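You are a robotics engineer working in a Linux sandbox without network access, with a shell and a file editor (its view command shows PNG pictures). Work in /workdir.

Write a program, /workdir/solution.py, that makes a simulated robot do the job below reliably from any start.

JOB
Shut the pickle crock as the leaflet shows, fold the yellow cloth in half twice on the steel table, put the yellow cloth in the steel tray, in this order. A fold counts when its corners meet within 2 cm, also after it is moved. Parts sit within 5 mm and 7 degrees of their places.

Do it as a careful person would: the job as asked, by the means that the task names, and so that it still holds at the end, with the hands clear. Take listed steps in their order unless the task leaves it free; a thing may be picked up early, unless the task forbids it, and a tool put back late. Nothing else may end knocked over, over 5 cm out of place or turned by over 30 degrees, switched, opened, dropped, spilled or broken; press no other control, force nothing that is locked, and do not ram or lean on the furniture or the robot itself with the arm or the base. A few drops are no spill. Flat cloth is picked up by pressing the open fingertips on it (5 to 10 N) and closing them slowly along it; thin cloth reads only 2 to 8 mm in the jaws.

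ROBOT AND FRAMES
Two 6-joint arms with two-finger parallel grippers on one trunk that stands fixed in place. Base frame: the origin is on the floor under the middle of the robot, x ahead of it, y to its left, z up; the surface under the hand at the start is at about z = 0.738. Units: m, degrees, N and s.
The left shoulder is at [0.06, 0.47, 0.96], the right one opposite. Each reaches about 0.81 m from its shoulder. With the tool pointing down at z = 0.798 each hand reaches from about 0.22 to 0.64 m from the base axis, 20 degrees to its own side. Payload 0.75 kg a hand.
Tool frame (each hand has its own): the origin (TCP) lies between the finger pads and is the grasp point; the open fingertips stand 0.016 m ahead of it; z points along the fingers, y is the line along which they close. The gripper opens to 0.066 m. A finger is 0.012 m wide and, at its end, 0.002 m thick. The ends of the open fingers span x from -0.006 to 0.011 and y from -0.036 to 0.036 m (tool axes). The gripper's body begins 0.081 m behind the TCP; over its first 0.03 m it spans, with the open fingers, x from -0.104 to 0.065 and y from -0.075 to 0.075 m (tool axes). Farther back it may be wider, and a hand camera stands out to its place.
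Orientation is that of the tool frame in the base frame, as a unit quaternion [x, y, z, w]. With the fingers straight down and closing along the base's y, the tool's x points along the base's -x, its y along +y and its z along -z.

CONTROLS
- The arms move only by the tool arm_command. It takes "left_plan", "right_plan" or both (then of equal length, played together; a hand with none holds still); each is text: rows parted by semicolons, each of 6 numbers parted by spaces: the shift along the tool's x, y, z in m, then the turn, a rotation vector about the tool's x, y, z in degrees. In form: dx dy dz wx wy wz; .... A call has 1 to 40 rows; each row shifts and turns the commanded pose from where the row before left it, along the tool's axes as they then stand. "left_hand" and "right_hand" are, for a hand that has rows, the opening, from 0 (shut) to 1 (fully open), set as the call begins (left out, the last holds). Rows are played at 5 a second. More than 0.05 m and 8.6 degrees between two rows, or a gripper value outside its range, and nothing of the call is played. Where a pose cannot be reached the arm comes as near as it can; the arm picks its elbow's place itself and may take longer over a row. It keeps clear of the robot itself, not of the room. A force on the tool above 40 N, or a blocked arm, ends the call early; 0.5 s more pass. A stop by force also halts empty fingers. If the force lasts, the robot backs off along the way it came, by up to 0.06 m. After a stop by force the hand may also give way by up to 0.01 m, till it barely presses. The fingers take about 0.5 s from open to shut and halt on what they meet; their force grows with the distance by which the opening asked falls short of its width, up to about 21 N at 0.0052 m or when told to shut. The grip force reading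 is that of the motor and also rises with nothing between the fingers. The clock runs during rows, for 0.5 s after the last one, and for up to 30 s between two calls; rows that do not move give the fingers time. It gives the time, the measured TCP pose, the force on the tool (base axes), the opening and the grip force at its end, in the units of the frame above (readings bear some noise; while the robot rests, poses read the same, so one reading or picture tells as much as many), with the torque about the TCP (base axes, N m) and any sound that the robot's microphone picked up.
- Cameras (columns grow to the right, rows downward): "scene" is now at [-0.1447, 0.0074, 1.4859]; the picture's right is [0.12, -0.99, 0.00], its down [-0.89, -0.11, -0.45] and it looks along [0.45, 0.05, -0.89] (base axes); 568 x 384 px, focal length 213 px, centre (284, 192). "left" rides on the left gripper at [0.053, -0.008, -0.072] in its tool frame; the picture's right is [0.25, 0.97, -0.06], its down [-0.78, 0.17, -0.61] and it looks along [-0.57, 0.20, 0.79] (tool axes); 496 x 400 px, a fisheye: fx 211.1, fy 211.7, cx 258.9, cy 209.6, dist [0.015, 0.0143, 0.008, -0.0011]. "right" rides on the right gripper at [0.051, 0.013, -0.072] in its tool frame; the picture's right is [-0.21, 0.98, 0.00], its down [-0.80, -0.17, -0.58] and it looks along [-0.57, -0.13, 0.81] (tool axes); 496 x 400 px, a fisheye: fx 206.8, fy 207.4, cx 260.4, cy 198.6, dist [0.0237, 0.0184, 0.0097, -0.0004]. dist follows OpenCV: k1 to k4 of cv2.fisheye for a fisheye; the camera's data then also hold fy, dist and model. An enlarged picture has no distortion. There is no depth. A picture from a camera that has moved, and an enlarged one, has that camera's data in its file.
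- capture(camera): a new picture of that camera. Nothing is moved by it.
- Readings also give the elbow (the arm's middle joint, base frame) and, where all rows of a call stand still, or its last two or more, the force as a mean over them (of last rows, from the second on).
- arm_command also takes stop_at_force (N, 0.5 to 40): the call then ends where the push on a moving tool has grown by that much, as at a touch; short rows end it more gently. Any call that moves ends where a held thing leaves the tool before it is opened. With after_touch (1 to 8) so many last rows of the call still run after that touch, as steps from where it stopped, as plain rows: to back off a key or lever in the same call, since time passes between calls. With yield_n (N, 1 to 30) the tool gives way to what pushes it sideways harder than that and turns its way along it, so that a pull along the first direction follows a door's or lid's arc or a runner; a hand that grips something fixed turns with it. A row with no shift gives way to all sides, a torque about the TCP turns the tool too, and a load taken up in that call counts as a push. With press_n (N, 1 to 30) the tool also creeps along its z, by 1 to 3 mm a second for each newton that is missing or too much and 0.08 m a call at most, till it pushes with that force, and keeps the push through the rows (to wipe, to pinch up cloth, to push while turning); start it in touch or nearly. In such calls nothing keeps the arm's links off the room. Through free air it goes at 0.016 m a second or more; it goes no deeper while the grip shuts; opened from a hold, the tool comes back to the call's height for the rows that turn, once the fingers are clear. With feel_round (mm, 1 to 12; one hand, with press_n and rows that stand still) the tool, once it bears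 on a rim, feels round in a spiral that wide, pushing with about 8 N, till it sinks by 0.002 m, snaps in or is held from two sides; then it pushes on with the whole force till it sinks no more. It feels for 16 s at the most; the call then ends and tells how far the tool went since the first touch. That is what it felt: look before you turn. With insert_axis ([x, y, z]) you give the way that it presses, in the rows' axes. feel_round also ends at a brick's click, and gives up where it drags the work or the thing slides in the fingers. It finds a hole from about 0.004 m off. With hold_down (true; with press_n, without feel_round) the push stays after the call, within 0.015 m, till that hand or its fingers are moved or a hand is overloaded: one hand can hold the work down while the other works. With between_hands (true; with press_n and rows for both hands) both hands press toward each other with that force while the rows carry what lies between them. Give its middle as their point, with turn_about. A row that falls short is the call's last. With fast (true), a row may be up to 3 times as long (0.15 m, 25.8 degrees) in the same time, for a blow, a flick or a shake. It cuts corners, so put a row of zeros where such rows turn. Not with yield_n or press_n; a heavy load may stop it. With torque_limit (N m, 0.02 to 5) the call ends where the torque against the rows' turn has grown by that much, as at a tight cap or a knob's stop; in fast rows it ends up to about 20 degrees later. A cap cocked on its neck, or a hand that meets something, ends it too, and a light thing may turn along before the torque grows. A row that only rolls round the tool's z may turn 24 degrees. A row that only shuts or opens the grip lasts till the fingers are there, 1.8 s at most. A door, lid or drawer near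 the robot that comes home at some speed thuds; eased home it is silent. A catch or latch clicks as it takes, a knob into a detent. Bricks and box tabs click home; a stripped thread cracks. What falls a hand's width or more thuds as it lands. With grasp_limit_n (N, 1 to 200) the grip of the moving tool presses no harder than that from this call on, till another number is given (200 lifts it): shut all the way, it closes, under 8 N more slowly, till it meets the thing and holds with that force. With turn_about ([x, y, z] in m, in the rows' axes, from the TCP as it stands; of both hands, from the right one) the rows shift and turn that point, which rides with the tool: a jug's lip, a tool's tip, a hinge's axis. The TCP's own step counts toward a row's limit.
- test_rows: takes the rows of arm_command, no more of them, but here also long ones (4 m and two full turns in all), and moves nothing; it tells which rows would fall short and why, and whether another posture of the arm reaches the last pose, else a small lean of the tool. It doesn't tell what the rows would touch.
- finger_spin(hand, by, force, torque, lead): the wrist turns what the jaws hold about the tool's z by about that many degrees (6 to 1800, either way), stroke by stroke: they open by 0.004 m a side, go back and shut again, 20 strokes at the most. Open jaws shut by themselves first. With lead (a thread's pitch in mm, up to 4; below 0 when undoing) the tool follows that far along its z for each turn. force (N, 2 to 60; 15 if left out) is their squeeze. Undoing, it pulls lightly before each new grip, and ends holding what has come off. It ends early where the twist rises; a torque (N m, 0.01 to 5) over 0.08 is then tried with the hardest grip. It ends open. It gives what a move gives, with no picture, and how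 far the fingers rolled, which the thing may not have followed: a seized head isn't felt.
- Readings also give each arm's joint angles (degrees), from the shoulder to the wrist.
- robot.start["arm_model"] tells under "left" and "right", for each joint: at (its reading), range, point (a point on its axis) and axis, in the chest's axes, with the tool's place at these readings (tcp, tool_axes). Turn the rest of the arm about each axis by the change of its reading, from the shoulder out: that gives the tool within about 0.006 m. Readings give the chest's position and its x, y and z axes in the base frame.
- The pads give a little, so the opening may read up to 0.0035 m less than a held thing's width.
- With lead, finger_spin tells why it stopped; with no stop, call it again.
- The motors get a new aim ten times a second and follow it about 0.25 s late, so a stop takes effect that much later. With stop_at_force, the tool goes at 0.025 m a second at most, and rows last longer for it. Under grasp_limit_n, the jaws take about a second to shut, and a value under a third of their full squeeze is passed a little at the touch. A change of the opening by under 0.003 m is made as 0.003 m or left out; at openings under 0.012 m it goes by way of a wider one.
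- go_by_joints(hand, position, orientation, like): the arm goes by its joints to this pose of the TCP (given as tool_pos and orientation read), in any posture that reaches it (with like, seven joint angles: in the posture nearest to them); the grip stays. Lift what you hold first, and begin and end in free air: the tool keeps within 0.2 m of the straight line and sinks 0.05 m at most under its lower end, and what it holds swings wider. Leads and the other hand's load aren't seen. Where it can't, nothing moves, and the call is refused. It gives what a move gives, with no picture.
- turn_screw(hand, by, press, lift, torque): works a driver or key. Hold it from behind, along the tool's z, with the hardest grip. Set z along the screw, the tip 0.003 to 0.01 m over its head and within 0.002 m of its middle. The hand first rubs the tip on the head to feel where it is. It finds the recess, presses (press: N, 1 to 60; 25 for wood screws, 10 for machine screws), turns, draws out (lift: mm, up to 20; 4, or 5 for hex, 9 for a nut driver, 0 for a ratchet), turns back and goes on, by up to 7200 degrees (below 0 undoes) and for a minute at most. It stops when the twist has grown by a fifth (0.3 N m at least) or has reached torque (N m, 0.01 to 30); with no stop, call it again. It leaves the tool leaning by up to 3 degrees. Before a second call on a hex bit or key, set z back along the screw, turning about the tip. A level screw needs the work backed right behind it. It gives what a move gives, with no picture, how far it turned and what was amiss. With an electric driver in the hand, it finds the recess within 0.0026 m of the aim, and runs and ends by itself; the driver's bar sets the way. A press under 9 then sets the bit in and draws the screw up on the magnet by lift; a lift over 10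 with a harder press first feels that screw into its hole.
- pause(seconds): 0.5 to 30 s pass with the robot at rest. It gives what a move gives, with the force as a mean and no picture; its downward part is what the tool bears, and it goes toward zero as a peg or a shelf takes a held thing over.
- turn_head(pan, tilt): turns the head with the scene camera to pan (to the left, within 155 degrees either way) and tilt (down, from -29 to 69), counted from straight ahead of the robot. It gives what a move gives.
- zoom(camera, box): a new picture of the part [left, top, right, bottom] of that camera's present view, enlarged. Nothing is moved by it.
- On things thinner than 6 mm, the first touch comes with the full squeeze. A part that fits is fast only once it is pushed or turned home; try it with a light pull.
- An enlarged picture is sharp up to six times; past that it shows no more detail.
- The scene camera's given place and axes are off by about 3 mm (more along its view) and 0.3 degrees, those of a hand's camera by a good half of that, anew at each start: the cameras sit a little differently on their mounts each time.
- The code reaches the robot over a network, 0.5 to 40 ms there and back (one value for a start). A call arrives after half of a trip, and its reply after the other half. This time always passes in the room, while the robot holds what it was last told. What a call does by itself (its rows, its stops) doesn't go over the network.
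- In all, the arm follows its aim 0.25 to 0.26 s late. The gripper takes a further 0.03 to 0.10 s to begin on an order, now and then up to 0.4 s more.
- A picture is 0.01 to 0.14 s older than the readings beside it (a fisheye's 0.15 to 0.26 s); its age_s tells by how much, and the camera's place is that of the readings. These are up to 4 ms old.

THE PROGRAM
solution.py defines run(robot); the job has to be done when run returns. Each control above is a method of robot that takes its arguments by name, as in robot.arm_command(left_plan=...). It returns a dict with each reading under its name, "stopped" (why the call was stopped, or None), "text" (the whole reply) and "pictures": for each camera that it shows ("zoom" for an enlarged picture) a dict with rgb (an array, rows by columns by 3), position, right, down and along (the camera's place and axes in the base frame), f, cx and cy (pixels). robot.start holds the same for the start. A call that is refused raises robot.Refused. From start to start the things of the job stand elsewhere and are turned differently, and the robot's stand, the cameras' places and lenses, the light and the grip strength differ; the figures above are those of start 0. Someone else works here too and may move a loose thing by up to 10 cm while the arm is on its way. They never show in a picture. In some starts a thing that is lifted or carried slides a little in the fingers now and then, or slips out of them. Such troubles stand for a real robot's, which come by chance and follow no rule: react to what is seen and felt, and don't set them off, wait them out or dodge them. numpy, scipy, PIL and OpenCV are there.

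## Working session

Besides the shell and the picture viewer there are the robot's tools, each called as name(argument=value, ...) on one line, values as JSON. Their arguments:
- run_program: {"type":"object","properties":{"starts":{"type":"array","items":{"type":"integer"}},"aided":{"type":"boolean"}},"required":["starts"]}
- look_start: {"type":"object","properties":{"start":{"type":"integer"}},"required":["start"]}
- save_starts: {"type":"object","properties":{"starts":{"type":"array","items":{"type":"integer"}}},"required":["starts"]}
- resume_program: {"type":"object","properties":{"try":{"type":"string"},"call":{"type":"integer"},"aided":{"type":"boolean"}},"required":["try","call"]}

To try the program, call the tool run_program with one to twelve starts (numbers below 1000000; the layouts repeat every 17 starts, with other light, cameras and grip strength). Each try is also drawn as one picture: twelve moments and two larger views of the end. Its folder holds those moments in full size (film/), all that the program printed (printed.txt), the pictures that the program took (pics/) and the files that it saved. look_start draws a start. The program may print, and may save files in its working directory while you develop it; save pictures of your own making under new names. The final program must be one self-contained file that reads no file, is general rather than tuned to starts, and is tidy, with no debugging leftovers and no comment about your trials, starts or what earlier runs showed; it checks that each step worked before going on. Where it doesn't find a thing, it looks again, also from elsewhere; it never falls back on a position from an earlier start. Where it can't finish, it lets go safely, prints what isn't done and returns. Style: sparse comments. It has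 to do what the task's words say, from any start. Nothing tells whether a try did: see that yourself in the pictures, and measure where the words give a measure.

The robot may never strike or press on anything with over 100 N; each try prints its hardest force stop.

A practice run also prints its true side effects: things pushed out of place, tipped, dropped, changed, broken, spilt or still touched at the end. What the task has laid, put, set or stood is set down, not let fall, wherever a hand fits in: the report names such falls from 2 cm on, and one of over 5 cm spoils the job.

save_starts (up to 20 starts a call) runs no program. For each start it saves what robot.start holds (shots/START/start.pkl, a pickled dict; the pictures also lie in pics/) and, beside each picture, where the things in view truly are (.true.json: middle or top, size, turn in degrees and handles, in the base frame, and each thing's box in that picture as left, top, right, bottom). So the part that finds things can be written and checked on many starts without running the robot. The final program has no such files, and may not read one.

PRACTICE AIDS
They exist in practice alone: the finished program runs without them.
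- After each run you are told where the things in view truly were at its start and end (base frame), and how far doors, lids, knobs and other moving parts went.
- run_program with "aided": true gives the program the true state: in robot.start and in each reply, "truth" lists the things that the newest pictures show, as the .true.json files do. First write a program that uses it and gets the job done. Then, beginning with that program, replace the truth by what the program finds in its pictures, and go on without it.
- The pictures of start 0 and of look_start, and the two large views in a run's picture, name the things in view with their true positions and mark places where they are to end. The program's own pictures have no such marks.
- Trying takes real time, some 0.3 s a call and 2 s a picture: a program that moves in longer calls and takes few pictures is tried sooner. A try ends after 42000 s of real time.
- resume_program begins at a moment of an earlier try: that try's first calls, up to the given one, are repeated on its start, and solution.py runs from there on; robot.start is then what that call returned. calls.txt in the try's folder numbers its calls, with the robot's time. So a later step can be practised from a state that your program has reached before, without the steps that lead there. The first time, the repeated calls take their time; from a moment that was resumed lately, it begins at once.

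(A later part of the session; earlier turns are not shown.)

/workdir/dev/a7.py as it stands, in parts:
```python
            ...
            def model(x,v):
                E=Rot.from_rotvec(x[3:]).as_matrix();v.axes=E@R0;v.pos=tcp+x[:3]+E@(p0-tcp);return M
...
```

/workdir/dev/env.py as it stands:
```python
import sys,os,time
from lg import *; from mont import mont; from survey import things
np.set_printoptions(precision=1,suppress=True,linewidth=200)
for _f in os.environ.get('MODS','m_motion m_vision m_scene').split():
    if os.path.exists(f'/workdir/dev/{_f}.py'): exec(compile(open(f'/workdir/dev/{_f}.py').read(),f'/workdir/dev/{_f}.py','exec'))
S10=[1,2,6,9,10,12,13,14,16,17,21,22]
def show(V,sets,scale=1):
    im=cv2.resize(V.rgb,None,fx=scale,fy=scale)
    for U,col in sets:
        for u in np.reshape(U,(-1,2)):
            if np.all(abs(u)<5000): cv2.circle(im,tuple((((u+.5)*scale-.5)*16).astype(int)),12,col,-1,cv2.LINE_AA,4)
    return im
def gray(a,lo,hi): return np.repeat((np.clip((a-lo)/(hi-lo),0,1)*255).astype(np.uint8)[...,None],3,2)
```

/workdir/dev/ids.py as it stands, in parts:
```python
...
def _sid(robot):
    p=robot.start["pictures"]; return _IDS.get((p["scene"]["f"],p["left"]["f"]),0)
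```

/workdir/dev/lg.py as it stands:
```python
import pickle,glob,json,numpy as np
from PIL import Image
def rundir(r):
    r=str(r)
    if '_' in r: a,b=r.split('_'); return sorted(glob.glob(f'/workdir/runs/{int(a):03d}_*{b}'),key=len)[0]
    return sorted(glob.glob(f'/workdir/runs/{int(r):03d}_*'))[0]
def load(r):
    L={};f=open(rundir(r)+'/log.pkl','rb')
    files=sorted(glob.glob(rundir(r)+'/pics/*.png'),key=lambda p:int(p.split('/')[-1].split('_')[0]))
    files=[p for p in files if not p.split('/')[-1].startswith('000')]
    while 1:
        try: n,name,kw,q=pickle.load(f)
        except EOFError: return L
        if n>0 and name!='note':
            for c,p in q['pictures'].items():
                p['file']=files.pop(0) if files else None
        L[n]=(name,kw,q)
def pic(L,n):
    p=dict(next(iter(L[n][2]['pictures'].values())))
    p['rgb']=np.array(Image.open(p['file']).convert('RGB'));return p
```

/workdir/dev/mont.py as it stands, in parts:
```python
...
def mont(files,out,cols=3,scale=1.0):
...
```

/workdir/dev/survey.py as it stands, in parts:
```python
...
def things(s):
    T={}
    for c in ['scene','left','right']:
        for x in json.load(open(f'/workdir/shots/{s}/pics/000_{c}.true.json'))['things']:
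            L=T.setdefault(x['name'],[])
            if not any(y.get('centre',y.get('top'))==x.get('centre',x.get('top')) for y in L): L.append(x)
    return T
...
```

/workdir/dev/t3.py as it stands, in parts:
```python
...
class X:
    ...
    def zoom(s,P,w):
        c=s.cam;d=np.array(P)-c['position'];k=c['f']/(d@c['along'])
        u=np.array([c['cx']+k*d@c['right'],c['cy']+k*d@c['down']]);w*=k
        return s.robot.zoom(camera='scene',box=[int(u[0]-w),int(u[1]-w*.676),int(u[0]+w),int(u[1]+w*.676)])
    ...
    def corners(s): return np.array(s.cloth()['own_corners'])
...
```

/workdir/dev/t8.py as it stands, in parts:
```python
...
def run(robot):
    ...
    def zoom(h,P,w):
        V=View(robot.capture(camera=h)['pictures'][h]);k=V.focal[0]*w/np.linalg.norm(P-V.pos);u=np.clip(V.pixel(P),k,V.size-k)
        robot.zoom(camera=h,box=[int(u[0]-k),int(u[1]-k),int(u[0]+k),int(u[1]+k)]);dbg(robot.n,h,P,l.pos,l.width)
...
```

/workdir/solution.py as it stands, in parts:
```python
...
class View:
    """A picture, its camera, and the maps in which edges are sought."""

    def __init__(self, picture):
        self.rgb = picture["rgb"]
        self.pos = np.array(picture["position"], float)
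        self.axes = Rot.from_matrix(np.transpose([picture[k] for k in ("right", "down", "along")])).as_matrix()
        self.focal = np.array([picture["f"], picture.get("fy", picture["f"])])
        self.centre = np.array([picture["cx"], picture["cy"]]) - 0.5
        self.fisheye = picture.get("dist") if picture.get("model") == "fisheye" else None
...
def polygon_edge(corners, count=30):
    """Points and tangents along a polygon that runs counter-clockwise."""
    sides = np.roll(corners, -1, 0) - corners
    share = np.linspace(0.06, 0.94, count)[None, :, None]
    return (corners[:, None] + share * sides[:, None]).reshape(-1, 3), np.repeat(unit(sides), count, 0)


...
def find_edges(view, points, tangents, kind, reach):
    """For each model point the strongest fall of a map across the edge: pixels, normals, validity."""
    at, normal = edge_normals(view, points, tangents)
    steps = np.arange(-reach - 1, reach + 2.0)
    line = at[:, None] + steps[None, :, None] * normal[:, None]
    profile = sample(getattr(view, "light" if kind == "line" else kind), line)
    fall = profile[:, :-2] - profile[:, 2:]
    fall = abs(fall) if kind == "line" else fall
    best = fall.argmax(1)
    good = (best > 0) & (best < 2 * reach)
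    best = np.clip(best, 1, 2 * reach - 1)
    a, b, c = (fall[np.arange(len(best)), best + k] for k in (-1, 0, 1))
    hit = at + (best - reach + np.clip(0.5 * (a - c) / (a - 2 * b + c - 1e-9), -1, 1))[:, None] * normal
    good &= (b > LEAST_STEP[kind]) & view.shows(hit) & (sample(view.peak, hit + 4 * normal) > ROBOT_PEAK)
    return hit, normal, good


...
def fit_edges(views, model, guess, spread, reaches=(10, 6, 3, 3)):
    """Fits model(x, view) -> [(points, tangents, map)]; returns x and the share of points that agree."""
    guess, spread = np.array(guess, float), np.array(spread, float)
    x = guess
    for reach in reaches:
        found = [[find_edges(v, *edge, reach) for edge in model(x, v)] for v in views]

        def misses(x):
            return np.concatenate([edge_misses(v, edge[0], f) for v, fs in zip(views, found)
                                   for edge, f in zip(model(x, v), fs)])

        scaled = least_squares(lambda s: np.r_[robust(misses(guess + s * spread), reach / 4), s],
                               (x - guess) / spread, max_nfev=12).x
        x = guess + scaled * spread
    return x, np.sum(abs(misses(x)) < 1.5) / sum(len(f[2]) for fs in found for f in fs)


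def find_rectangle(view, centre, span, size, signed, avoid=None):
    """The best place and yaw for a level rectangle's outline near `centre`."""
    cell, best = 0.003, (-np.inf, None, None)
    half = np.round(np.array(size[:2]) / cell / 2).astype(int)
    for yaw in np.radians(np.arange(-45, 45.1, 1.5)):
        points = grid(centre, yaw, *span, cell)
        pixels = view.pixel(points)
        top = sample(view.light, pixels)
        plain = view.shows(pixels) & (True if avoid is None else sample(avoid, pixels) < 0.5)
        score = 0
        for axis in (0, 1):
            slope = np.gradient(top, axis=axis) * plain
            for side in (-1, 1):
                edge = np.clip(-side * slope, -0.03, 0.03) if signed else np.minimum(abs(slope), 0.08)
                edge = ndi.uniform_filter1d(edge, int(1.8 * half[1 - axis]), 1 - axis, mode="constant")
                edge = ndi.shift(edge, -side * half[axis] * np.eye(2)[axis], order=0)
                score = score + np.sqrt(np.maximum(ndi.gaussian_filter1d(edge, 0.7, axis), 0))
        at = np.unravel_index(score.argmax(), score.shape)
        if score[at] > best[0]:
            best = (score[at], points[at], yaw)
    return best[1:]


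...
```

```bash
cd /workdir/dev
mkdir -p old; cp m_motion.py m_vision.py old/; cat > m_motion.py <<'E'
"""Shuts the pickle crock, folds the yellow cloth twice and lays it in the steel tray."""
from dataclasses import dataclass
from functools import cached_property
from itertools import product

import cv2
import numpy as np
from scipy import ndimage as ndi
from scipy.optimize import least_squares
from scipy.spatial.transform import Rotation as Rot

UP = np.array([0.0, 0.0, 1.0])
DOWN = Rot.from_quat([0, 1, 0, 0])
HANDS = ("left", "right")

# Arm and gripper (m)
UPPER_ARM, FOREARM, HAND_LENGTH = 0.30588, 0.3, 0.19975
TIP = 0.016
FULL_OPENING = 0.066


class Setback(Exception):
    """A step did not work out."""


# ---------------------------------------------------------------- geometry

def length(v):
    return np.linalg.norm(v, axis=-1)


def unit(v):
    return v / np.maximum(length(v), 1e-12)[..., None]


def level(v):
    return v * np.array([1.0, 1.0, 0.0])


def at_height(p, z):
    return np.array([p[0], p[1], z])


def heading(v):
    return np.arctan2(v[1], v[0])


def direction(angle):
    return np.array([np.cos(angle), np.sin(angle), 0.0])


def wrap(angle, period=2 * np.pi):
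    return (angle + period / 2) % period - period / 2


def attitude(yaw, lean=0.0):
    """Fingers down, closing across the heading `yaw`, their tips swung along it by `lean`."""
    return Rot.from_euler("ZY", [yaw, -lean]) * DOWN


def grid(centre, yaw, half_x, half_y, cell):
    a, b = np.meshgrid(np.arange(-half_x, half_x, cell), np.arange(-half_y, half_y, cell), indexing="ij")
    return centre + a[..., None] * direction(yaw) + b[..., None] * direction(yaw + np.pi / 2)


def box_corners(centre, yaw, size):
    return np.array([centre + direction(yaw) * size[0] * a / 2 + direction(yaw + np.pi / 2) * size[1] * b / 2
                     for a, b in ((-1, -1), (1, -1), (1, 1), (-1, 1))])


# ---------------------------------------------------------------- motion

class Arm:
    """One arm. `pos` and `rot` are its calibrated pose; `reading` and `aim` are in the motors' terms."""

    ERROR_SPREAD = np.r_[[0.03] * 8, [0.02] * 3, [0.006] * 3, [0.008] * 3]

    def __init__(self, name, start):
        self.name = name
        self.side = 1 if name == "left" else -1
        self.shoulder = np.add(start["chest position"], start["arm_model"][name]["point"][1])
        self.errors = np.zeros(len(self.ERROR_SPREAD))
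        self.lead = np.zeros(3)
        self.read(start)
        self.aim = self.reading

    def read(self, reply):
        self.reading = np.array(reply[self.name + "_tool_pos"], float), Rot.from_quat(reply[self.name + "_orientation"])
        self.pos, self.rot = self.corrected(*self.reading)
        self.push = reply.get(self.name + "_mean force", reply[self.name + "_wrist_force"])[2]
        self.width = reply[self.name + "_gripper_width"]

    def links(self, pos, rot):
        wrist = pos - HAND_LENGTH * rot.apply(UP)
        out = wrist - self.shoulder
        span = min(length(out), UPPER_ARM + FOREARM - 1e-6)
        slope = np.arccos(unit(out)[2]) - np.arccos((UPPER_ARM ** 2 + span ** 2 - FOREARM ** 2) / (2 * UPPER_ARM * span))
        return self.shoulder + UPPER_ARM * (np.sin(slope) * unit(level(out)) + np.cos(slope) * UP), wrist

    def error_basis(self, pos, rot):
        """How joint offsets, sag, and shifts of tool and base move the tool: one twist a column."""
        elbow, wrist = self.links(pos, rot)
        axes = rot.as_matrix().T
        across, fore = unit(np.cross(UP, wrist - self.shoulder)), unit(wrist - elbow)
        hinges = [(UP, self.shoulder), (across, self.shoulder), (across, elbow), (fore, wrist),
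                  (unit(np.cross(fore, axes[2])), wrist), *((axis, pos) for axis in axes)]
        turns = [np.r_[np.cross(axis, pos - point), axis] for axis, point in hinges]
        ahead = np.cross(across, UP)
        sags = [turns[1] * (unit(elbow - self.shoulder) @ ahead - 0.5), turns[2] * (fore @ ahead - 1),
                turns[4] * (axes[2] @ ahead)]
        return np.transpose(turns + sags + [np.r_[axis, 0, 0, 0] for axis in (*axes, *np.eye(3))])

    def corrected(self, pos, rot):
        twist = self.error_basis(pos, rot) @ self.errors
        return pos + twist[:3], Rot.from_rotvec(twist[3:]) * rot

    def uncorrected(self, pos, rot):
        raw = pos, rot
        for _ in range(3):
            twist = self.error_basis(*raw) @ self.errors
            raw = pos - twist[:3], Rot.from_rotvec(-twist[3:]) * rot
        return raw

    def reaches(self, pos, rot, spare=0.012):
        pos, rot = self.uncorrected(pos, rot)
        pos = pos + spare * unit(level(pos - self.shoulder))
        elbow, wrist = self.links(pos, rot)
        return (length(wrist - self.shoulder) < UPPER_ARM + FOREARM and elbow[2] > self.shoulder[2] + 0.05
                and unit(wrist - elbow) @ rot.apply(UP) > -0.53)

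    def bearing(self, pos):
        return heading(pos - self.shoulder)


class Body:
    """Moves the arms through poses given in the base frame."""

    RUN_UP = ((-0.008, 0.025), (-0.008, 0.025), (-0.003, 0.025), (0.0015, 0.02), (0.0015, 0.012), (0, 0.005), (0, 0))

    def __init__(self, robot):
        self.robot = robot
        self.arms = self.left, self.right = [Arm(name, robot.start) for name in HANDS]

    def send(self, rows, **options):
        """Plays up to 40 commanded poses an arm."""
        for arm, poses in rows.items():
            steps = []
            for pos, rot in poses:
                back = arm.aim[1].inv()
                steps.append([*back.apply(pos - arm.aim[0]), *(back * rot).as_rotvec(degrees=True)])
                arm.aim = pos, rot
            options[arm.name + "_plan"] = ";".join(" ".join(f"{v:.6f}" for v in step) for step in steps)
        reply = self.robot.arm_command(**options)
        for arm in self.arms:
            arm.read(reply)
        if reply["stopped"] or "out of reach" in reply["text"]:
            for arm in rows:
                arm.aim, arm.lead = arm.reading, np.zeros(3)
            raise Setback(reply["stopped"] or "a pose is out of reach")

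    def move(self, paths, speed=0.18, rest=0, opening=None, **options):
        """Takes each arm through its list of poses; the lists are equally long and run in step."""
        step = speed / 5
        turn = min(0.14, 5 * step)
        rows = {arm: [arm.aim] for arm in paths}
        for goals in zip(*paths.values()):
            legs = []
            for arm, (pos, rot) in zip(paths, goals):
                (here, held), (pos, rot) = rows[arm][-1], arm.uncorrected(pos, rot)
                legs.append((arm, here, held, pos + arm.lead - here, (held.inv() * rot).as_rotvec()))
            count = int(np.ceil(max(max(length(d) / step, length(w) / turn, 1) for *_, d, w in legs)))
            for arm, here, held, d, w in legs:
                rows[arm] += [(here + d * k, held * Rot.from_rotvec(w * k)) for k in np.arange(1, count + 1) / count]
        rows = {arm: poses[1:] + poses[-1:] * rest for arm, poses in rows.items()}
        if opening is not None:
            options.update({arm.name + "_hand": opening / FULL_OPENING for arm in paths})
        for first in range(0, max(map(len, rows.values())), 40):
            self.send({arm: poses[first:first + 40] for arm, poses in rows.items()}, **options)

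    def shift(self, offsets, speed=0.05, rest=0):
        count = int(np.ceil(max(max(length(d) for d in offsets.values()) * 5 / speed, 1)))
        shares = np.minimum(np.arange(1, count + rest + 1) / count, 1)
        self.send({arm: [(arm.aim[0] + d * k, arm.aim[1]) for k in shares] for arm, d in offsets.items()})

    def grip(self, arms, opening, rows=3, force=200):
        self.send({arm: [arm.aim] * rows for arm in arms}, grasp_limit_n=force,
                  **{arm.name + "_hand": opening / FULL_OPENING for arm in arms})

    def settle(self, goals, within=0.0015, tries=5):
        """Comes down onto the goals by the same short run-up until the joints' friction is made up for."""
        for _ in range(tries):
            aside = {arm: direction(arm.bearing(pos) + np.pi / 2) for arm, (pos, _) in goals.items()}
            self.move({arm: [(pos + y * aside[arm] + z * UP, rot) for y, z in self.RUN_UP]
                       for arm, (pos, rot) in goals.items()}, speed=0.12, rest=2)
            misses = {arm: pos - arm.pos for arm, (pos, _) in goals.items()}
            goals = {arm: goal for arm, goal in goals.items() if length(misses[arm] * [1, 1, 0.2]) > within}
            if not goals:
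                return
            for arm in goals:
                arm.lead = np.clip(arm.lead + 0.8 * misses[arm], -0.015, 0.015)
E
cat > m_vision.py <<'E'


# ---------------------------------------------------------------- pictures

LEAST_STEP = {"light": 0.04, "line": 0.03, "warm": 0.07, "yellow": 0.1, "stone": 0.15}
ROBOT_PEAK = 62


class View:
    """A picture, its camera, and the maps in which edges are sought."""

    def __init__(self, picture, distance=0.25):
        self.rgb = picture["rgb"]
        self.given = (np.array(picture["position"], float),
                      Rot.from_matrix(np.transpose([picture[k] for k in ("right", "down", "along")])))
        self.pos, self.axes = self.given[0], self.given[1].as_matrix()
        self.focal = np.array([picture["f"], picture.get("fy", picture["f"])])
        self.centre = np.array([picture["cx"], picture["cy"]]) - 0.5
        self.fisheye = picture.get("dist") if picture.get("model") == "fisheye" else None
        self.size = np.array(self.rgb.shape[1::-1])
        self.scale = picture["f"] / distance
        soft = cv2.GaussianBlur(self.rgb.astype(np.float32), (0, 0), 0.8)
        red, green, blue = np.moveaxis(soft, 2, 0)
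        self.peak = soft.max(2)
        self.light = np.log(soft.mean(2) + 15)
        self.warm = 2 * (red - blue) / (red + blue + 30)
        self.yellow = 2 * (np.minimum(red, green) - blue) / (green + blue + 30)
        self.ruddy = (red - green) / np.maximum(red - blue, 10)

    @cached_property
    def stone(self):
        """About 1 where the picture is speckled, 0 on plain faces, steps and thin lines."""
        def disc(width):
            return cv2.getStructuringElement(cv2.MORPH_ELLIPSE, (2 * round(width * self.scale / 2) + 3,) * 2)

        grain = disc(0.0035)
        speckle = cv2.morphologyEx(self.light, cv2.MORPH_CLOSE, grain) - cv2.morphologyEx(self.light, cv2.MORPH_OPEN, grain)
        speckle = cv2.morphologyEx(cv2.morphologyEx(speckle, cv2.MORPH_CLOSE, grain), cv2.MORPH_OPEN, disc(0.007))
        return cv2.GaussianBlur(np.clip(speckle / 0.25 - 0.4, 0, 1), (0, 0), 1.0)

    def correct(self, about, twist):
        turn = Rot.from_rotvec(twist[3:])
        self.pos, self.axes = about + twist[:3] + turn.apply(self.given[0] - about), (turn * self.given[1]).as_matrix()

    def lens(self, angle):
        return angle * (1 + sum(k * angle ** (2 * i + 2) for i, k in enumerate(self.fisheye)))

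    def pixel(self, points):
        q = (np.asarray(points) - self.pos) @ self.axes
        if self.fisheye is None:
            return q[..., :2] / np.maximum(q[..., 2:], 1e-4) * self.focal + self.centre
        angle = np.arctan2(length(q[..., :2]), q[..., 2])[..., None]
        return unit(q[..., :2]) * self.lens(np.minimum(angle, 1.6)) * self.focal + self.centre

    def ray(self, pixels):
        m = (np.asarray(pixels, float) - self.centre) / self.focal
        return unit(np.concatenate([m, np.ones_like(m[..., :1])], -1)) @ self.axes.T

    def point(self, pixels, z):
        d = self.ray(pixels)
        return self.pos + d * (z - self.pos[2]) / np.minimum(d[..., 2:], -1e-3)

    def shows(self, pixels, margin=3):
        return np.all((pixels > margin) & (pixels < self.size - 1 - margin), axis=-1)


class Eyes:
    """Takes pictures of places given in the base frame."""

    def __init__(self, robot, body):
        self.robot = robot
        self.scene = View(robot.start["pictures"]["scene"])
        self.riding = {}
        for arm in body.arms:
            view = self.riding[arm] = View(robot.start["pictures"][arm.name])
            view.pos, view.axes = arm.rot.inv().apply(view.pos - arm.pos), arm.rot.inv().as_matrix() @ view.axes

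    def capture(self, camera):
        return View(self.robot.capture(camera=camera)["pictures"][camera])

    def turn_head(self, pan, tilt):
        self.robot.turn_head(pan=pan, tilt=tilt)
        self.robot.pause(seconds=0.5)
        self.scene = self.capture("scene")

    def zoom(self, point, half_width, arm=None):
        """An enlarged picture from the scene camera, or from that arm's."""
        camera = self.riding[arm] if arm else self.scene
        point = arm.rot.inv().apply(point - arm.pos) if arm else point
        distance = length(point - camera.pos) if arm else (point - camera.pos) @ camera.axes[:, 2]
        half = np.minimum(camera.focal * half_width / distance * [1, 1 if arm else 0.676], camera.size / 2)
        middle = np.clip(camera.pixel(point), half, camera.size - half)
        reply = self.robot.zoom(camera=arm.name if arm else "scene", box=[int(v) for v in (*middle - half, *middle + half)])
        view = View(reply["pictures"]["zoom"], distance)
        if arm:
            view.correct(arm.reading[0], arm.error_basis(*arm.reading) @ arm.errors)
        return view


def sample(image, pixels):
    return ndi.map_coordinates(image, [pixels[..., 1], pixels[..., 0]], order=1, mode="nearest")


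def polygon_edge(corners, count=30):
    """Points and tangents along a polygon that runs counter-clockwise."""
    sides = np.roll(corners, -1, 0) - corners
    share = np.linspace(0.06, 0.94, count)[None, :, None]
    return (corners[:, None] + share * sides[:, None]).reshape(-1, 3), np.repeat(unit(sides), count, 0)


def round_edge(view, foot, axis, profile, hole=False, count=60):
    """The outline of a turned shape, or of a bore, given as circles of (radius, height)."""
    angle = np.linspace(0, 2 * np.pi, count, endpoint=False)[:, None]
    first = unit(np.cross([0, 1, 0], axis))
    out = np.cos(angle) * first + np.sin(angle) * np.cross(axis, first)
    (radii, heights), eye, sign = np.transpose(profile), view.pos - foot, -1 if hole else 1
    best = (sign * (radii - (out @ eye)[:, None]) / (eye @ axis - heights)).argmax(1)
    return foot + radii[best, None] * out + heights[best, None] * axis, sign * np.cross(axis, out)


def edge_normals(view, points, tangents):
    at = view.pixel(points)
    along = unit(view.pixel(points + 1e-4 * tangents) - at)
    return at, along[..., ::-1] * [-1, 1]


def find_edges(view, points, tangents, kind, reach):
    """For each model point the strongest fall of a map across the edge: pixels, normals, validity."""
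    at, normal = edge_normals(view, points, tangents)
    steps = np.arange(-reach - 1, reach + 2.0)
    line = at[:, None] + steps[None, :, None] * normal[:, None]
    profile = sample(getattr(view, "light" if kind == "line" else kind), line)
    fall = profile[:, :-2] - profile[:, 2:]
    fall = abs(fall) if kind == "line" else fall
    best = fall.argmax(1)
    good = (best > 0) & (best < 2 * reach)
    best = np.clip(best, 1, 2 * reach - 1)
    a, b, c = (fall[np.arange(len(best)), best + k] for k in (-1, 0, 1))
    hit = at + (best - reach + np.clip(0.5 * (a - c) / (a - 2 * b + c - 1e-9), -1, 1))[:, None] * normal
    good &= (b > LEAST_STEP[kind]) & view.shows(hit) & (sample(view.peak, hit + 4 * normal) > ROBOT_PEAK)
    return hit, normal, good


def edge_misses(view, points, found):
    hit, normal, good = found
    return ((view.pixel(points) - hit) * normal).sum(1)[good]


def robust(miss, scale):
    return np.sign(miss) * np.sqrt(np.log1p((miss / scale) ** 2))


def fit_edges(views, model, guess, spread, reaches=(10, 6, 3, 3), start=None):
    """Fits model(x, view) -> [(points, tangents, map)]; returns x and the share of points that agree."""
    guess, spread = np.array(guess, float), np.array(spread, float)
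    x = guess if start is None else start
    for reach in reaches:
        found = [[find_edges(v, *edge, reach) for edge in model(x, v)] for v in views]

        def misses(x):
            return np.concatenate([edge_misses(v, edge[0], f) for v, fs in zip(views, found)
                                   for edge, f in zip(model(x, v), fs)])

        scaled = least_squares(lambda s: np.r_[robust(misses(guess + s * spread), reach / 4), s],
                               (x - guess) / spread, max_nfev=10).x
        x = guess + scaled * spread
    return x, np.sum(abs(misses(x)) < reach / 2) / sum(len(f[2]) for fs in found for f in fs)


def find_rectangle(view, centre, span, size, signed, avoid):
    """The best place and yaw for a level rectangle's outline near `centre`."""
    cell, best = 0.003, (-np.inf, None, None)
    half = np.round(np.array(size[:2]) / cell / 2).astype(int)
    for yaw in np.radians(np.arange(-45, 45.1, 1.5)):
        points = grid(centre, yaw, *span, cell)
        pixels = view.pixel(points)
        top = sample(view.light, pixels)
        plain = view.shows(pixels) & (sample(avoid, pixels) < 0.5)
        score = 0
        for axis in (0, 1):
            slope = np.gradient(top, axis=axis) * plain
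            for side in (-1, 1):
                edge = np.clip(-side * slope, -0.03, 0.03) if signed else np.minimum(abs(slope), 0.08)
                edge = ndi.uniform_filter1d(edge, int(1.8 * half[1 - axis]), 1 - axis, mode="constant")
                edge = ndi.shift(edge, -side * half[axis] * np.eye(2)[axis], order=0)
                score = score + np.sqrt(np.maximum(ndi.maximum_filter1d(edge, 3, axis) + 0.3 * edge, 0))
        at = np.unravel_index(score.argmax(), score.shape)
        if score[at] > best[0]:
            best = (score[at], points[at], yaw)
    return best[1:]
E
cat > a12.py <<'E'
from env import *
import sys
ims=[]
for r,n,d in [('7',46,.15),('13',36,.1),('10_16',8,.9),('10_16',5,.85),('10_17',8,.9),('10_6',8,.9)]:
    V=View(pic(load(r),n),d);ims+=[V.rgb,gray(V.stone,0,1)//2+V.rgb//2]
mont(ims,'../v/a.png',4,.7)
E
python a12.py
```

```text
(no output)
```

View /workdir/v/a.png

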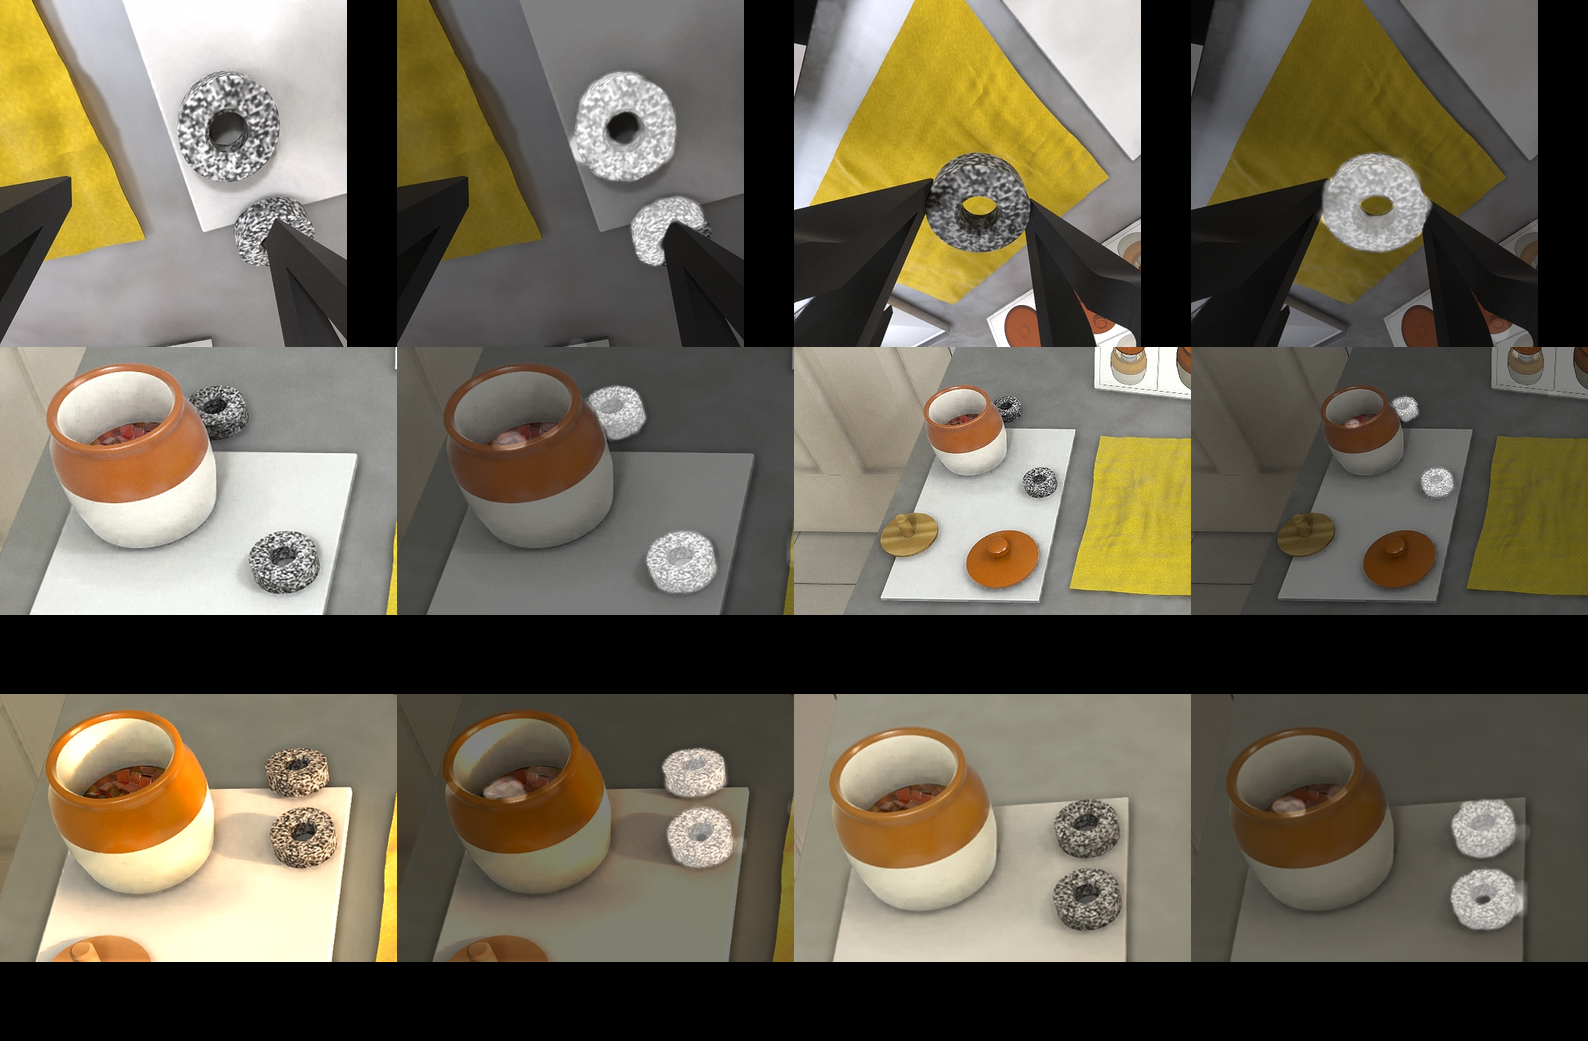

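```bash
cd /workdir/dev; cat > a13.py <<'E'
from env import *
ims=[]
for s in (1,6,12,14,17,22):
    L=load(f'10_{s}');W=View(pic(L,4));T=None
    for n in L:
        for t in L[n][2].get('truth') or []:
            if 'leaflet' in t['name']: T=t
    if T is None:
        T=next(things(k)['pickle crock leaflet'][0] for k in range(s%17,77,17) if 'pickle crock leaflet' in things(k))
    if s==1: print(T)
    c=np.array(T['centre']);yaw=np.radians(T['yaw']+90)
    sets=[(W.pixel(polygon_edge(box_corners(c+dz*UP,yaw,(.193,.42)))[0]),col) for dz,col in((-.1325,(255,0,255)),(.1325,(0,0,255)))]
    ims.append(show(W,sets))
mont(ims,'../v/a.png',3,.9)
E
python a13.py
```

```text
{'name': 'pickle crock leaflet', 'centre': [0.78, 0.067, 0.88], 'size': [0.42, 0.193, 0.265], 'yaw': -102.0, 'tilt': 0, 'foot_top_z': [0.747, 1.013]}
```

View /workdir/v/a.png

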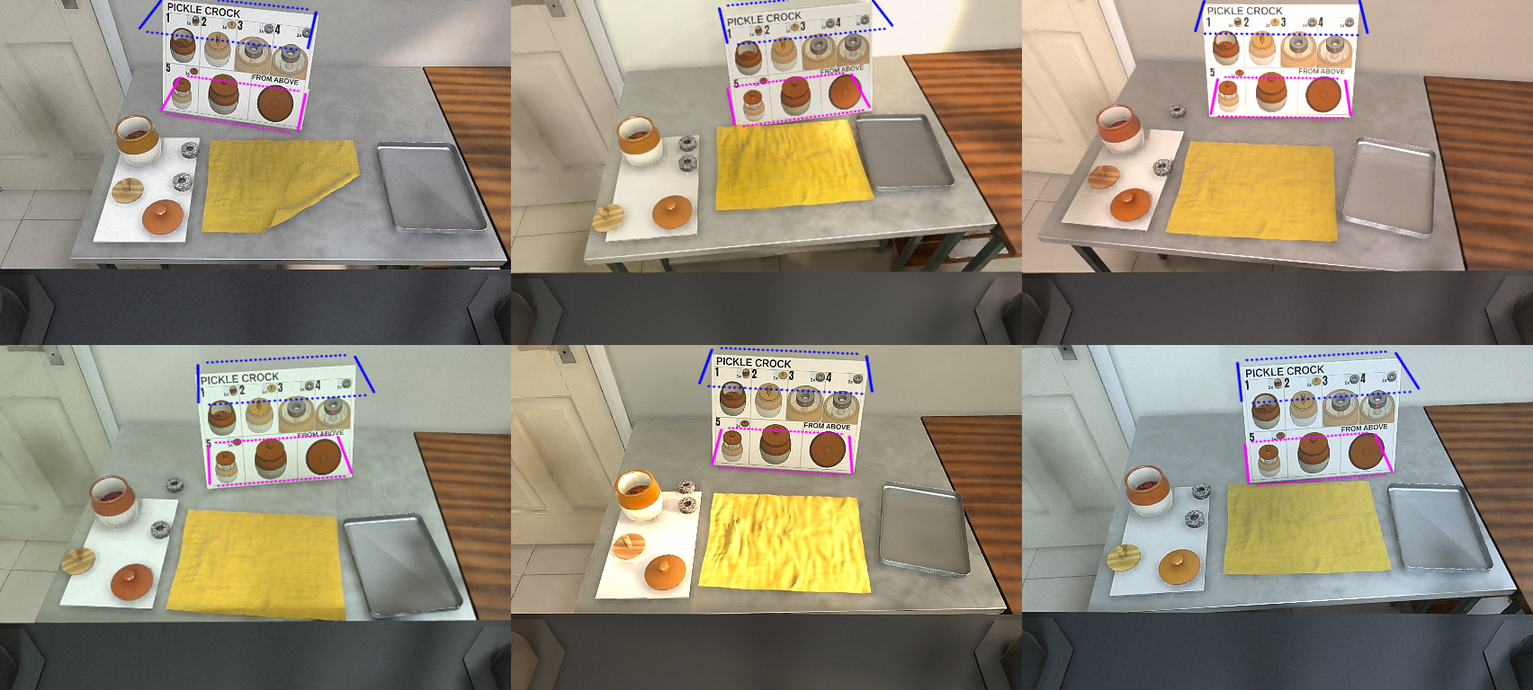

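```bash
cd /workdir/dev
cat > m_scene.py <<'E'


# ---------------------------------------------------------------- the table

BOARD = (0.33, 0.21, 0.008)
TRAY = (0.275, 0.21, 0.022)
WORK_AREA = np.array([0.5, 0.0, 0.74])
HEAD_POSES = ((0, 52), (10, 47), (-10, 58))
CALIBRATION_POSES = (((0.46, 0.20, 1.02), -0.3, 0.0), ((0.36, 0.13, 0.93), -1.0, 0.0), ((0.56, 0.17, 0.91), -0.4, 0.45),
                     ((0.50, 0.33, 0.96), -0.2, 0.0), ((0.33, 0.20, 0.89), 0.2, 0.1))


class Bench:
    """The robot at the table. Places are in the frame of the scene camera, to which both hands are calibrated."""

    def __init__(self, robot):
        self.body = Body(robot)
        self.eyes = Eyes(robot, self.body)

    def park(self, arms=None):
        """Takes the hands up and out of the scene camera's view."""
        self.body.move({arm: [(at_height(arm.pos - 0.03 * unit(level(arm.pos - arm.shoulder)), max(arm.pos[2], 0.92)), arm.rot),
                              (np.array([0.32, 0.58 * arm.side, 1.03]), DOWN)] for arm in arms or self.body.arms},
                       speed=0.22, rest=1)

    def survey(self):
        for pan, tilt in HEAD_POSES:
            try:
                self.park()
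                self.eyes.turn_head(pan, tilt)
                wide = self.eyes.zoom(WORK_AREA, 0.68)
                self.learn_colours(wide)
                self.find_board(wide)
                self.calibrate([(*polygon_edge(box_corners(self.board, self.board_yaw, BOARD)), "light"),
                                self.cloth_edge(self.eyes.zoom(self.cloth_rim(wide).mean(0), 0.3))])
                return
            except Setback as setback:
                trouble = setback
        raise trouble

    def learn_colours(self, wide):
        pixels = wide.pixel(grid(WORK_AREA, 0, 0.25, 0.5, 0.01))
        warm, yellow, ruddy = (sample(image, pixels) for image in (wide.warm, wide.yellow, wide.ruddy))
        self.bare_warm, self.bare_yellow = np.percentile(warm, 33), np.percentile(yellow, 33)
        cloth = yellow > self.bare_yellow + 0.3
        if cloth.sum() < 100:
            raise Setback("no yellow cloth is in sight")
        self.cloth_ruddy = np.percentile(ruddy[cloth], 40)

    def coloured(self, view):
        return ndi.maximum_filter((view.warm > self.bare_warm + 0.3).astype(np.float32), 5)

    def find_board(self, wide):
        """The work board's size in the picture gives the table's height."""
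        centre, yaw = find_rectangle(wide, WORK_AREA + BOARD[2] * UP, (0.45, 0.7), BOARD, True, self.coloured(wide))
        x, share = fit_edges([self.eyes.zoom(centre - [0.015, 0, 0], 0.29)],
                             lambda x, view: [(*polygon_edge(box_corners(x[:3], x[3], BOARD)), "light")],
                             [*centre, yaw], [0.02, 0.02, 0.01, 0.1])
        self.board, self.board_yaw, self.table = x[:3], x[3], x[2] - BOARD[2]
        if share < 0.4 or abs(self.table - WORK_AREA[2]) > 0.025:
            raise Setback("the work board is not in sight")

    def find_tray(self):
        rim = self.table + TRAY[2]
        wide = self.eyes.zoom(WORK_AREA, 0.68)
        centre, yaw = find_rectangle(wide, np.array([0.5, -np.sign(self.board[1]) * 0.3, rim]), (0.4, 0.4), TRAY, False,
                                     self.coloured(wide))
        x, share = fit_edges([self.eyes.zoom(centre, 0.23)],
                             lambda x, view: [(*polygon_edge(box_corners(at_height(x, rim), x[2], TRAY)), "line")],
                             [*centre[:2], yaw], [0.03, 0.03, 0.1], (6, 4, 4))
        if share < 0.3:
            raise Setback("the steel tray is not in sight")
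        return at_height(x, self.table), x[2]

    def cloth_mask(self, view):
        alike = ((view.yellow > self.bare_yellow + 0.27) & (view.ruddy < self.cloth_ruddy + 0.17)
                 & (view.peak > ROBOT_PEAK))
        labels, count = ndi.label(ndi.binary_opening(alike, iterations=2))
        if not count:
            raise Setback("no yellow cloth is in sight")
        core = labels == 1 + np.bincount(labels.ravel())[1:].argmax()
        return ndi.binary_fill_holes(ndi.binary_dilation(core, iterations=3, mask=alike))

    def cloth_rim(self, view, height=0.002):
        contours = cv2.findContours(self.cloth_mask(view).astype(np.uint8), cv2.RETR_EXTERNAL, cv2.CHAIN_APPROX_NONE)[0]
        return view.point(max(contours, key=len)[:, 0], self.table + height)

    def cloth_edge(self, view):
        points = ndi.gaussian_filter1d(self.cloth_rim(view), 1.5, axis=0, mode="wrap")
        tangents = unit(np.roll(points, -3, 0) - np.roll(points, 3, 0))
        hit, _, good = find_edges(view, points, tangents, "yellow", 3)
        return view.point(hit, points[0, 2])[good][::10], tangents[good][::10], "yellow"

    def calibrate(self, edges):
        """Finds each arm's errors from how its camera sees edges that the scene camera has placed."""
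        views = {arm: [] for arm in self.body.arms}
        for pos, yaw, lean in CALIBRATION_POSES:
            self.body.move({arm: [(np.multiply(pos, [1, arm.side, 1]), attitude(yaw * arm.side, lean))] for arm in views},
                           speed=0.22, rest=2, opening=FULL_OPENING)
            for arm in views:
                view = self.eyes.capture(arm.name)
                view.tool, view.basis = arm.reading[0], arm.error_basis(*arm.reading)
                views[arm].append(view)

        def model(x, view):
            view.correct(view.tool, view.basis @ x)
            return edges

        def contrast(view, turn):
            view.correct(view.tool, np.r_[0, 0, 0, turn])
            total = 0
            for points, tangents, kind in edges:
                at, normal = edge_normals(view, points, tangents)
                fall = sample(getattr(view, kind), at - 5 * normal) - sample(getattr(view, kind), at + 5 * normal)
                total += np.clip(fall, 0, 0.3)[(sample(view.peak, at + 5 * normal) > ROBOT_PEAK) & view.shows(at)].sum()
            return total

        spread = Arm.ERROR_SPREAD
        for arm, seen in views.items():
            turn = max(product(np.radians(np.arange(-8, 9, 2)), repeat=3), key=lambda w: contrast(seen[0], w))
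            x = spread * (np.linalg.pinv(seen[0].basis * spread) @ np.r_[0, 0, 0, turn])
            for count, reaches in ((1, (12, 6)), (2, (12, 6)), (len(seen), (14, 8, 4, 3))):
                x, share = fit_edges(seen[:count], model, 0 * spread, spread, reaches, start=x)
            dbg('calib', arm.name, round(share, 2), np.degrees(x[:11]), x[11:] * 1000)
            if share < 0.2:
                raise Setback("the cameras do not agree on the table")
            arm.errors = x
            arm.pos, arm.rot = arm.corrected(*arm.reading)
E
cat > rec.py <<'E'

np.set_printoptions(precision=1,suppress=True,linewidth=220)
class _Rec:
    def __init__(s, robot):
        s._r = robot; s.start = robot.start; s.Refused = robot.Refused; s.n = 0; s.T = {}; _G['r'] = s
        s.f = open('log.pkl', 'wb'); s._dump('start', {}, robot.start)
    def _dump(s, name, kw, r):
        import pickle
        q = dict(r); q['pictures'] = {c: {k: v for k, v in p.items() if k != 'rgb'} for c, p in r.get('pictures', {}).items()}
        pickle.dump((s.n, name, kw, q), s.f); s.f.flush(); s.last = r
        for t in r.get('truth') or []: s.T[t['name']] = t
    def __getattr__(s, name):
        def call(**kw):
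            r = getattr(s._r, name)(**kw)
            s.n += 1; s._dump(name, kw, r)
            if r.get('stopped') or 'out of reach' in r.get('text', ''): dbg('STOP', r.get('stopped') or [l for l in r['text'].split('\n') if 'reach' in l])
            return r
        return call
_G = {}
_DBG = open('dbg.txt', 'w')
def dbg(*a):
    print(_G['r'].n, *a, file=_DBG, flush=True)
E
cat >> env.py <<'E'
def dbg(*a): print(*a)
class Replay:
    """answers calls from a log, in order"""
    Refused=KeyError
    def __init__(s,r):
        s.L=load(r);s.n=0;s.start=dict(s.L[0][2]);s.start['pictures']={c:dict(p,rgb=np.array(Image.open(rundir(r)+f'/pics/000_{c}.png').convert('RGB'))) for c,p in s.start['pictures'].items()}
    def __getattr__(s,name):
        def call(**kw):
            s.n+=1;nm,k,q=s.L[s.n];assert nm==name,(s.n,nm,name)
            return dict(q,pictures={c:pic(s.L,s.n) for c in q['pictures']})
        return call
E
cat > t9.py <<'E'

class X:
    def __init__(s,robot):
        s.sid=_sid(robot);s.var=s.sid//17;s.r=_Rec(robot);s.B=Bench(s.r);s.b=s.B.body;s.B.survey();s.z=s.B.table
        s.off=s.B.board-s.r.T['crock work board']['centre']-[0,0,.004];dbg('off',s.off*1000)
    def corners(s): return np.array(s.r.T['yellow cloth']['own_corners'])+s.off
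    def snap(s,tag,arms=()):
        for a in arms: s.B.eyes.zoom(a.pos+a.rot.apply(UP)*TIP,.06,a)
        s.B.eyes.zoom(s.corners().mean(0)+[0,0,.02],.26)
        dbg(tag,((s.corners()-s.z*UP)*1000).astype(int).tolist(),[a.width*1000 for a in s.b.arms])
    def st(s,tag,G): dbg(tag,*[f'{a.name[0]} {(a.pos-G[a][0])*1000} F {a.push} w {a.width*1000:.1f}' for a in G])
    def tool(s,tip,R): return tip-TIP*R.apply(UP),R
    def pinch(s,G,op,force=7,grip=60):
        b=s.b
        b.move({a:[(p+.06*UP,R)] for a,(p,R) in G.items()},opening=op)
        b.settle({a:(p+.014*UP,R) for a,(p,R) in G.items()},.002,3);s.st('settled',G)
        free={a:a.push for a in G}
        for i in range(12):
            D={}
            for a in G:
                f=a.push-free[a]
                if f<1: D[a]=-.004*UP
                elif f<force-1: D[a]=-(force-f)/1000*(UP+.5*direction(a.bearing(a.pos)))
            if not D: break
            b.shift(D,.02,rest=2)
        s.st(f'pressed {i} {list(free.values())}',G)
        b.grip(list(G),0,8,grip);s.st('shut',G)
def run(robot):
    x=X(robot);b=x.b;x.B.park();x.snap('begin')
    C=x.corners();l,r=b.arms
    far={l:C[3],r:C[2]}
    off,op,ends=[((-.012,.025),.04,25),((-.012,.03),.05,10),((-.02,.03),.04,0),((-.012,.02),.03,25),((-.012,.05),.04,35)][x.var]
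    G={a:x.tool(at_height(far[a]+[off[0],-a.side*off[1],0],x.z),attitude(0,np.radians(28))) for a in b.arms}
    x.pinch(G,op);x.snap('shut',b.arms)
    b.move({a:[(p+[-.01,0,.04],R),(p+[-.05,0,.1],R),(p+[-.13,0,.125],R)] for a,(p,R) in G.items()},speed=.1,rest=2);x.snap('lifted')
    C=x.corners();near={l:C[0],r:C[1]}
    R=attitude(0,np.radians(ends));E={a:x.tool(at_height(near[a]+[-off[0],-a.side*off[1],0],x.z),R) for a in b.arms}
    b.move({a:[(p+[.06,0,.09],R),(p+[.015,0,.045],R),(p+[0,0,.02],R)] for a,(p,R) in E.items()},speed=.1,rest=2);x.st('placed',E);x.snap('placed',[l])
    b.move({a:[(p+[0,0,.008],R)] for a,(p,R) in E.items()},speed=.1);x.st('placed',E)
    b.grip(b.arms,.03)
    b.move({a:[(p+[-.005,0,.06],R)] for a,(p,R) in E.items()},speed=.08,rest=2);x.snap('rel',[l])
    x.B.park();x.snap('end')
E
cat m_motion.py m_vision.py m_scene.py rec.py ids.py t9.py > ../solution.py
```

```text
(no output)
```

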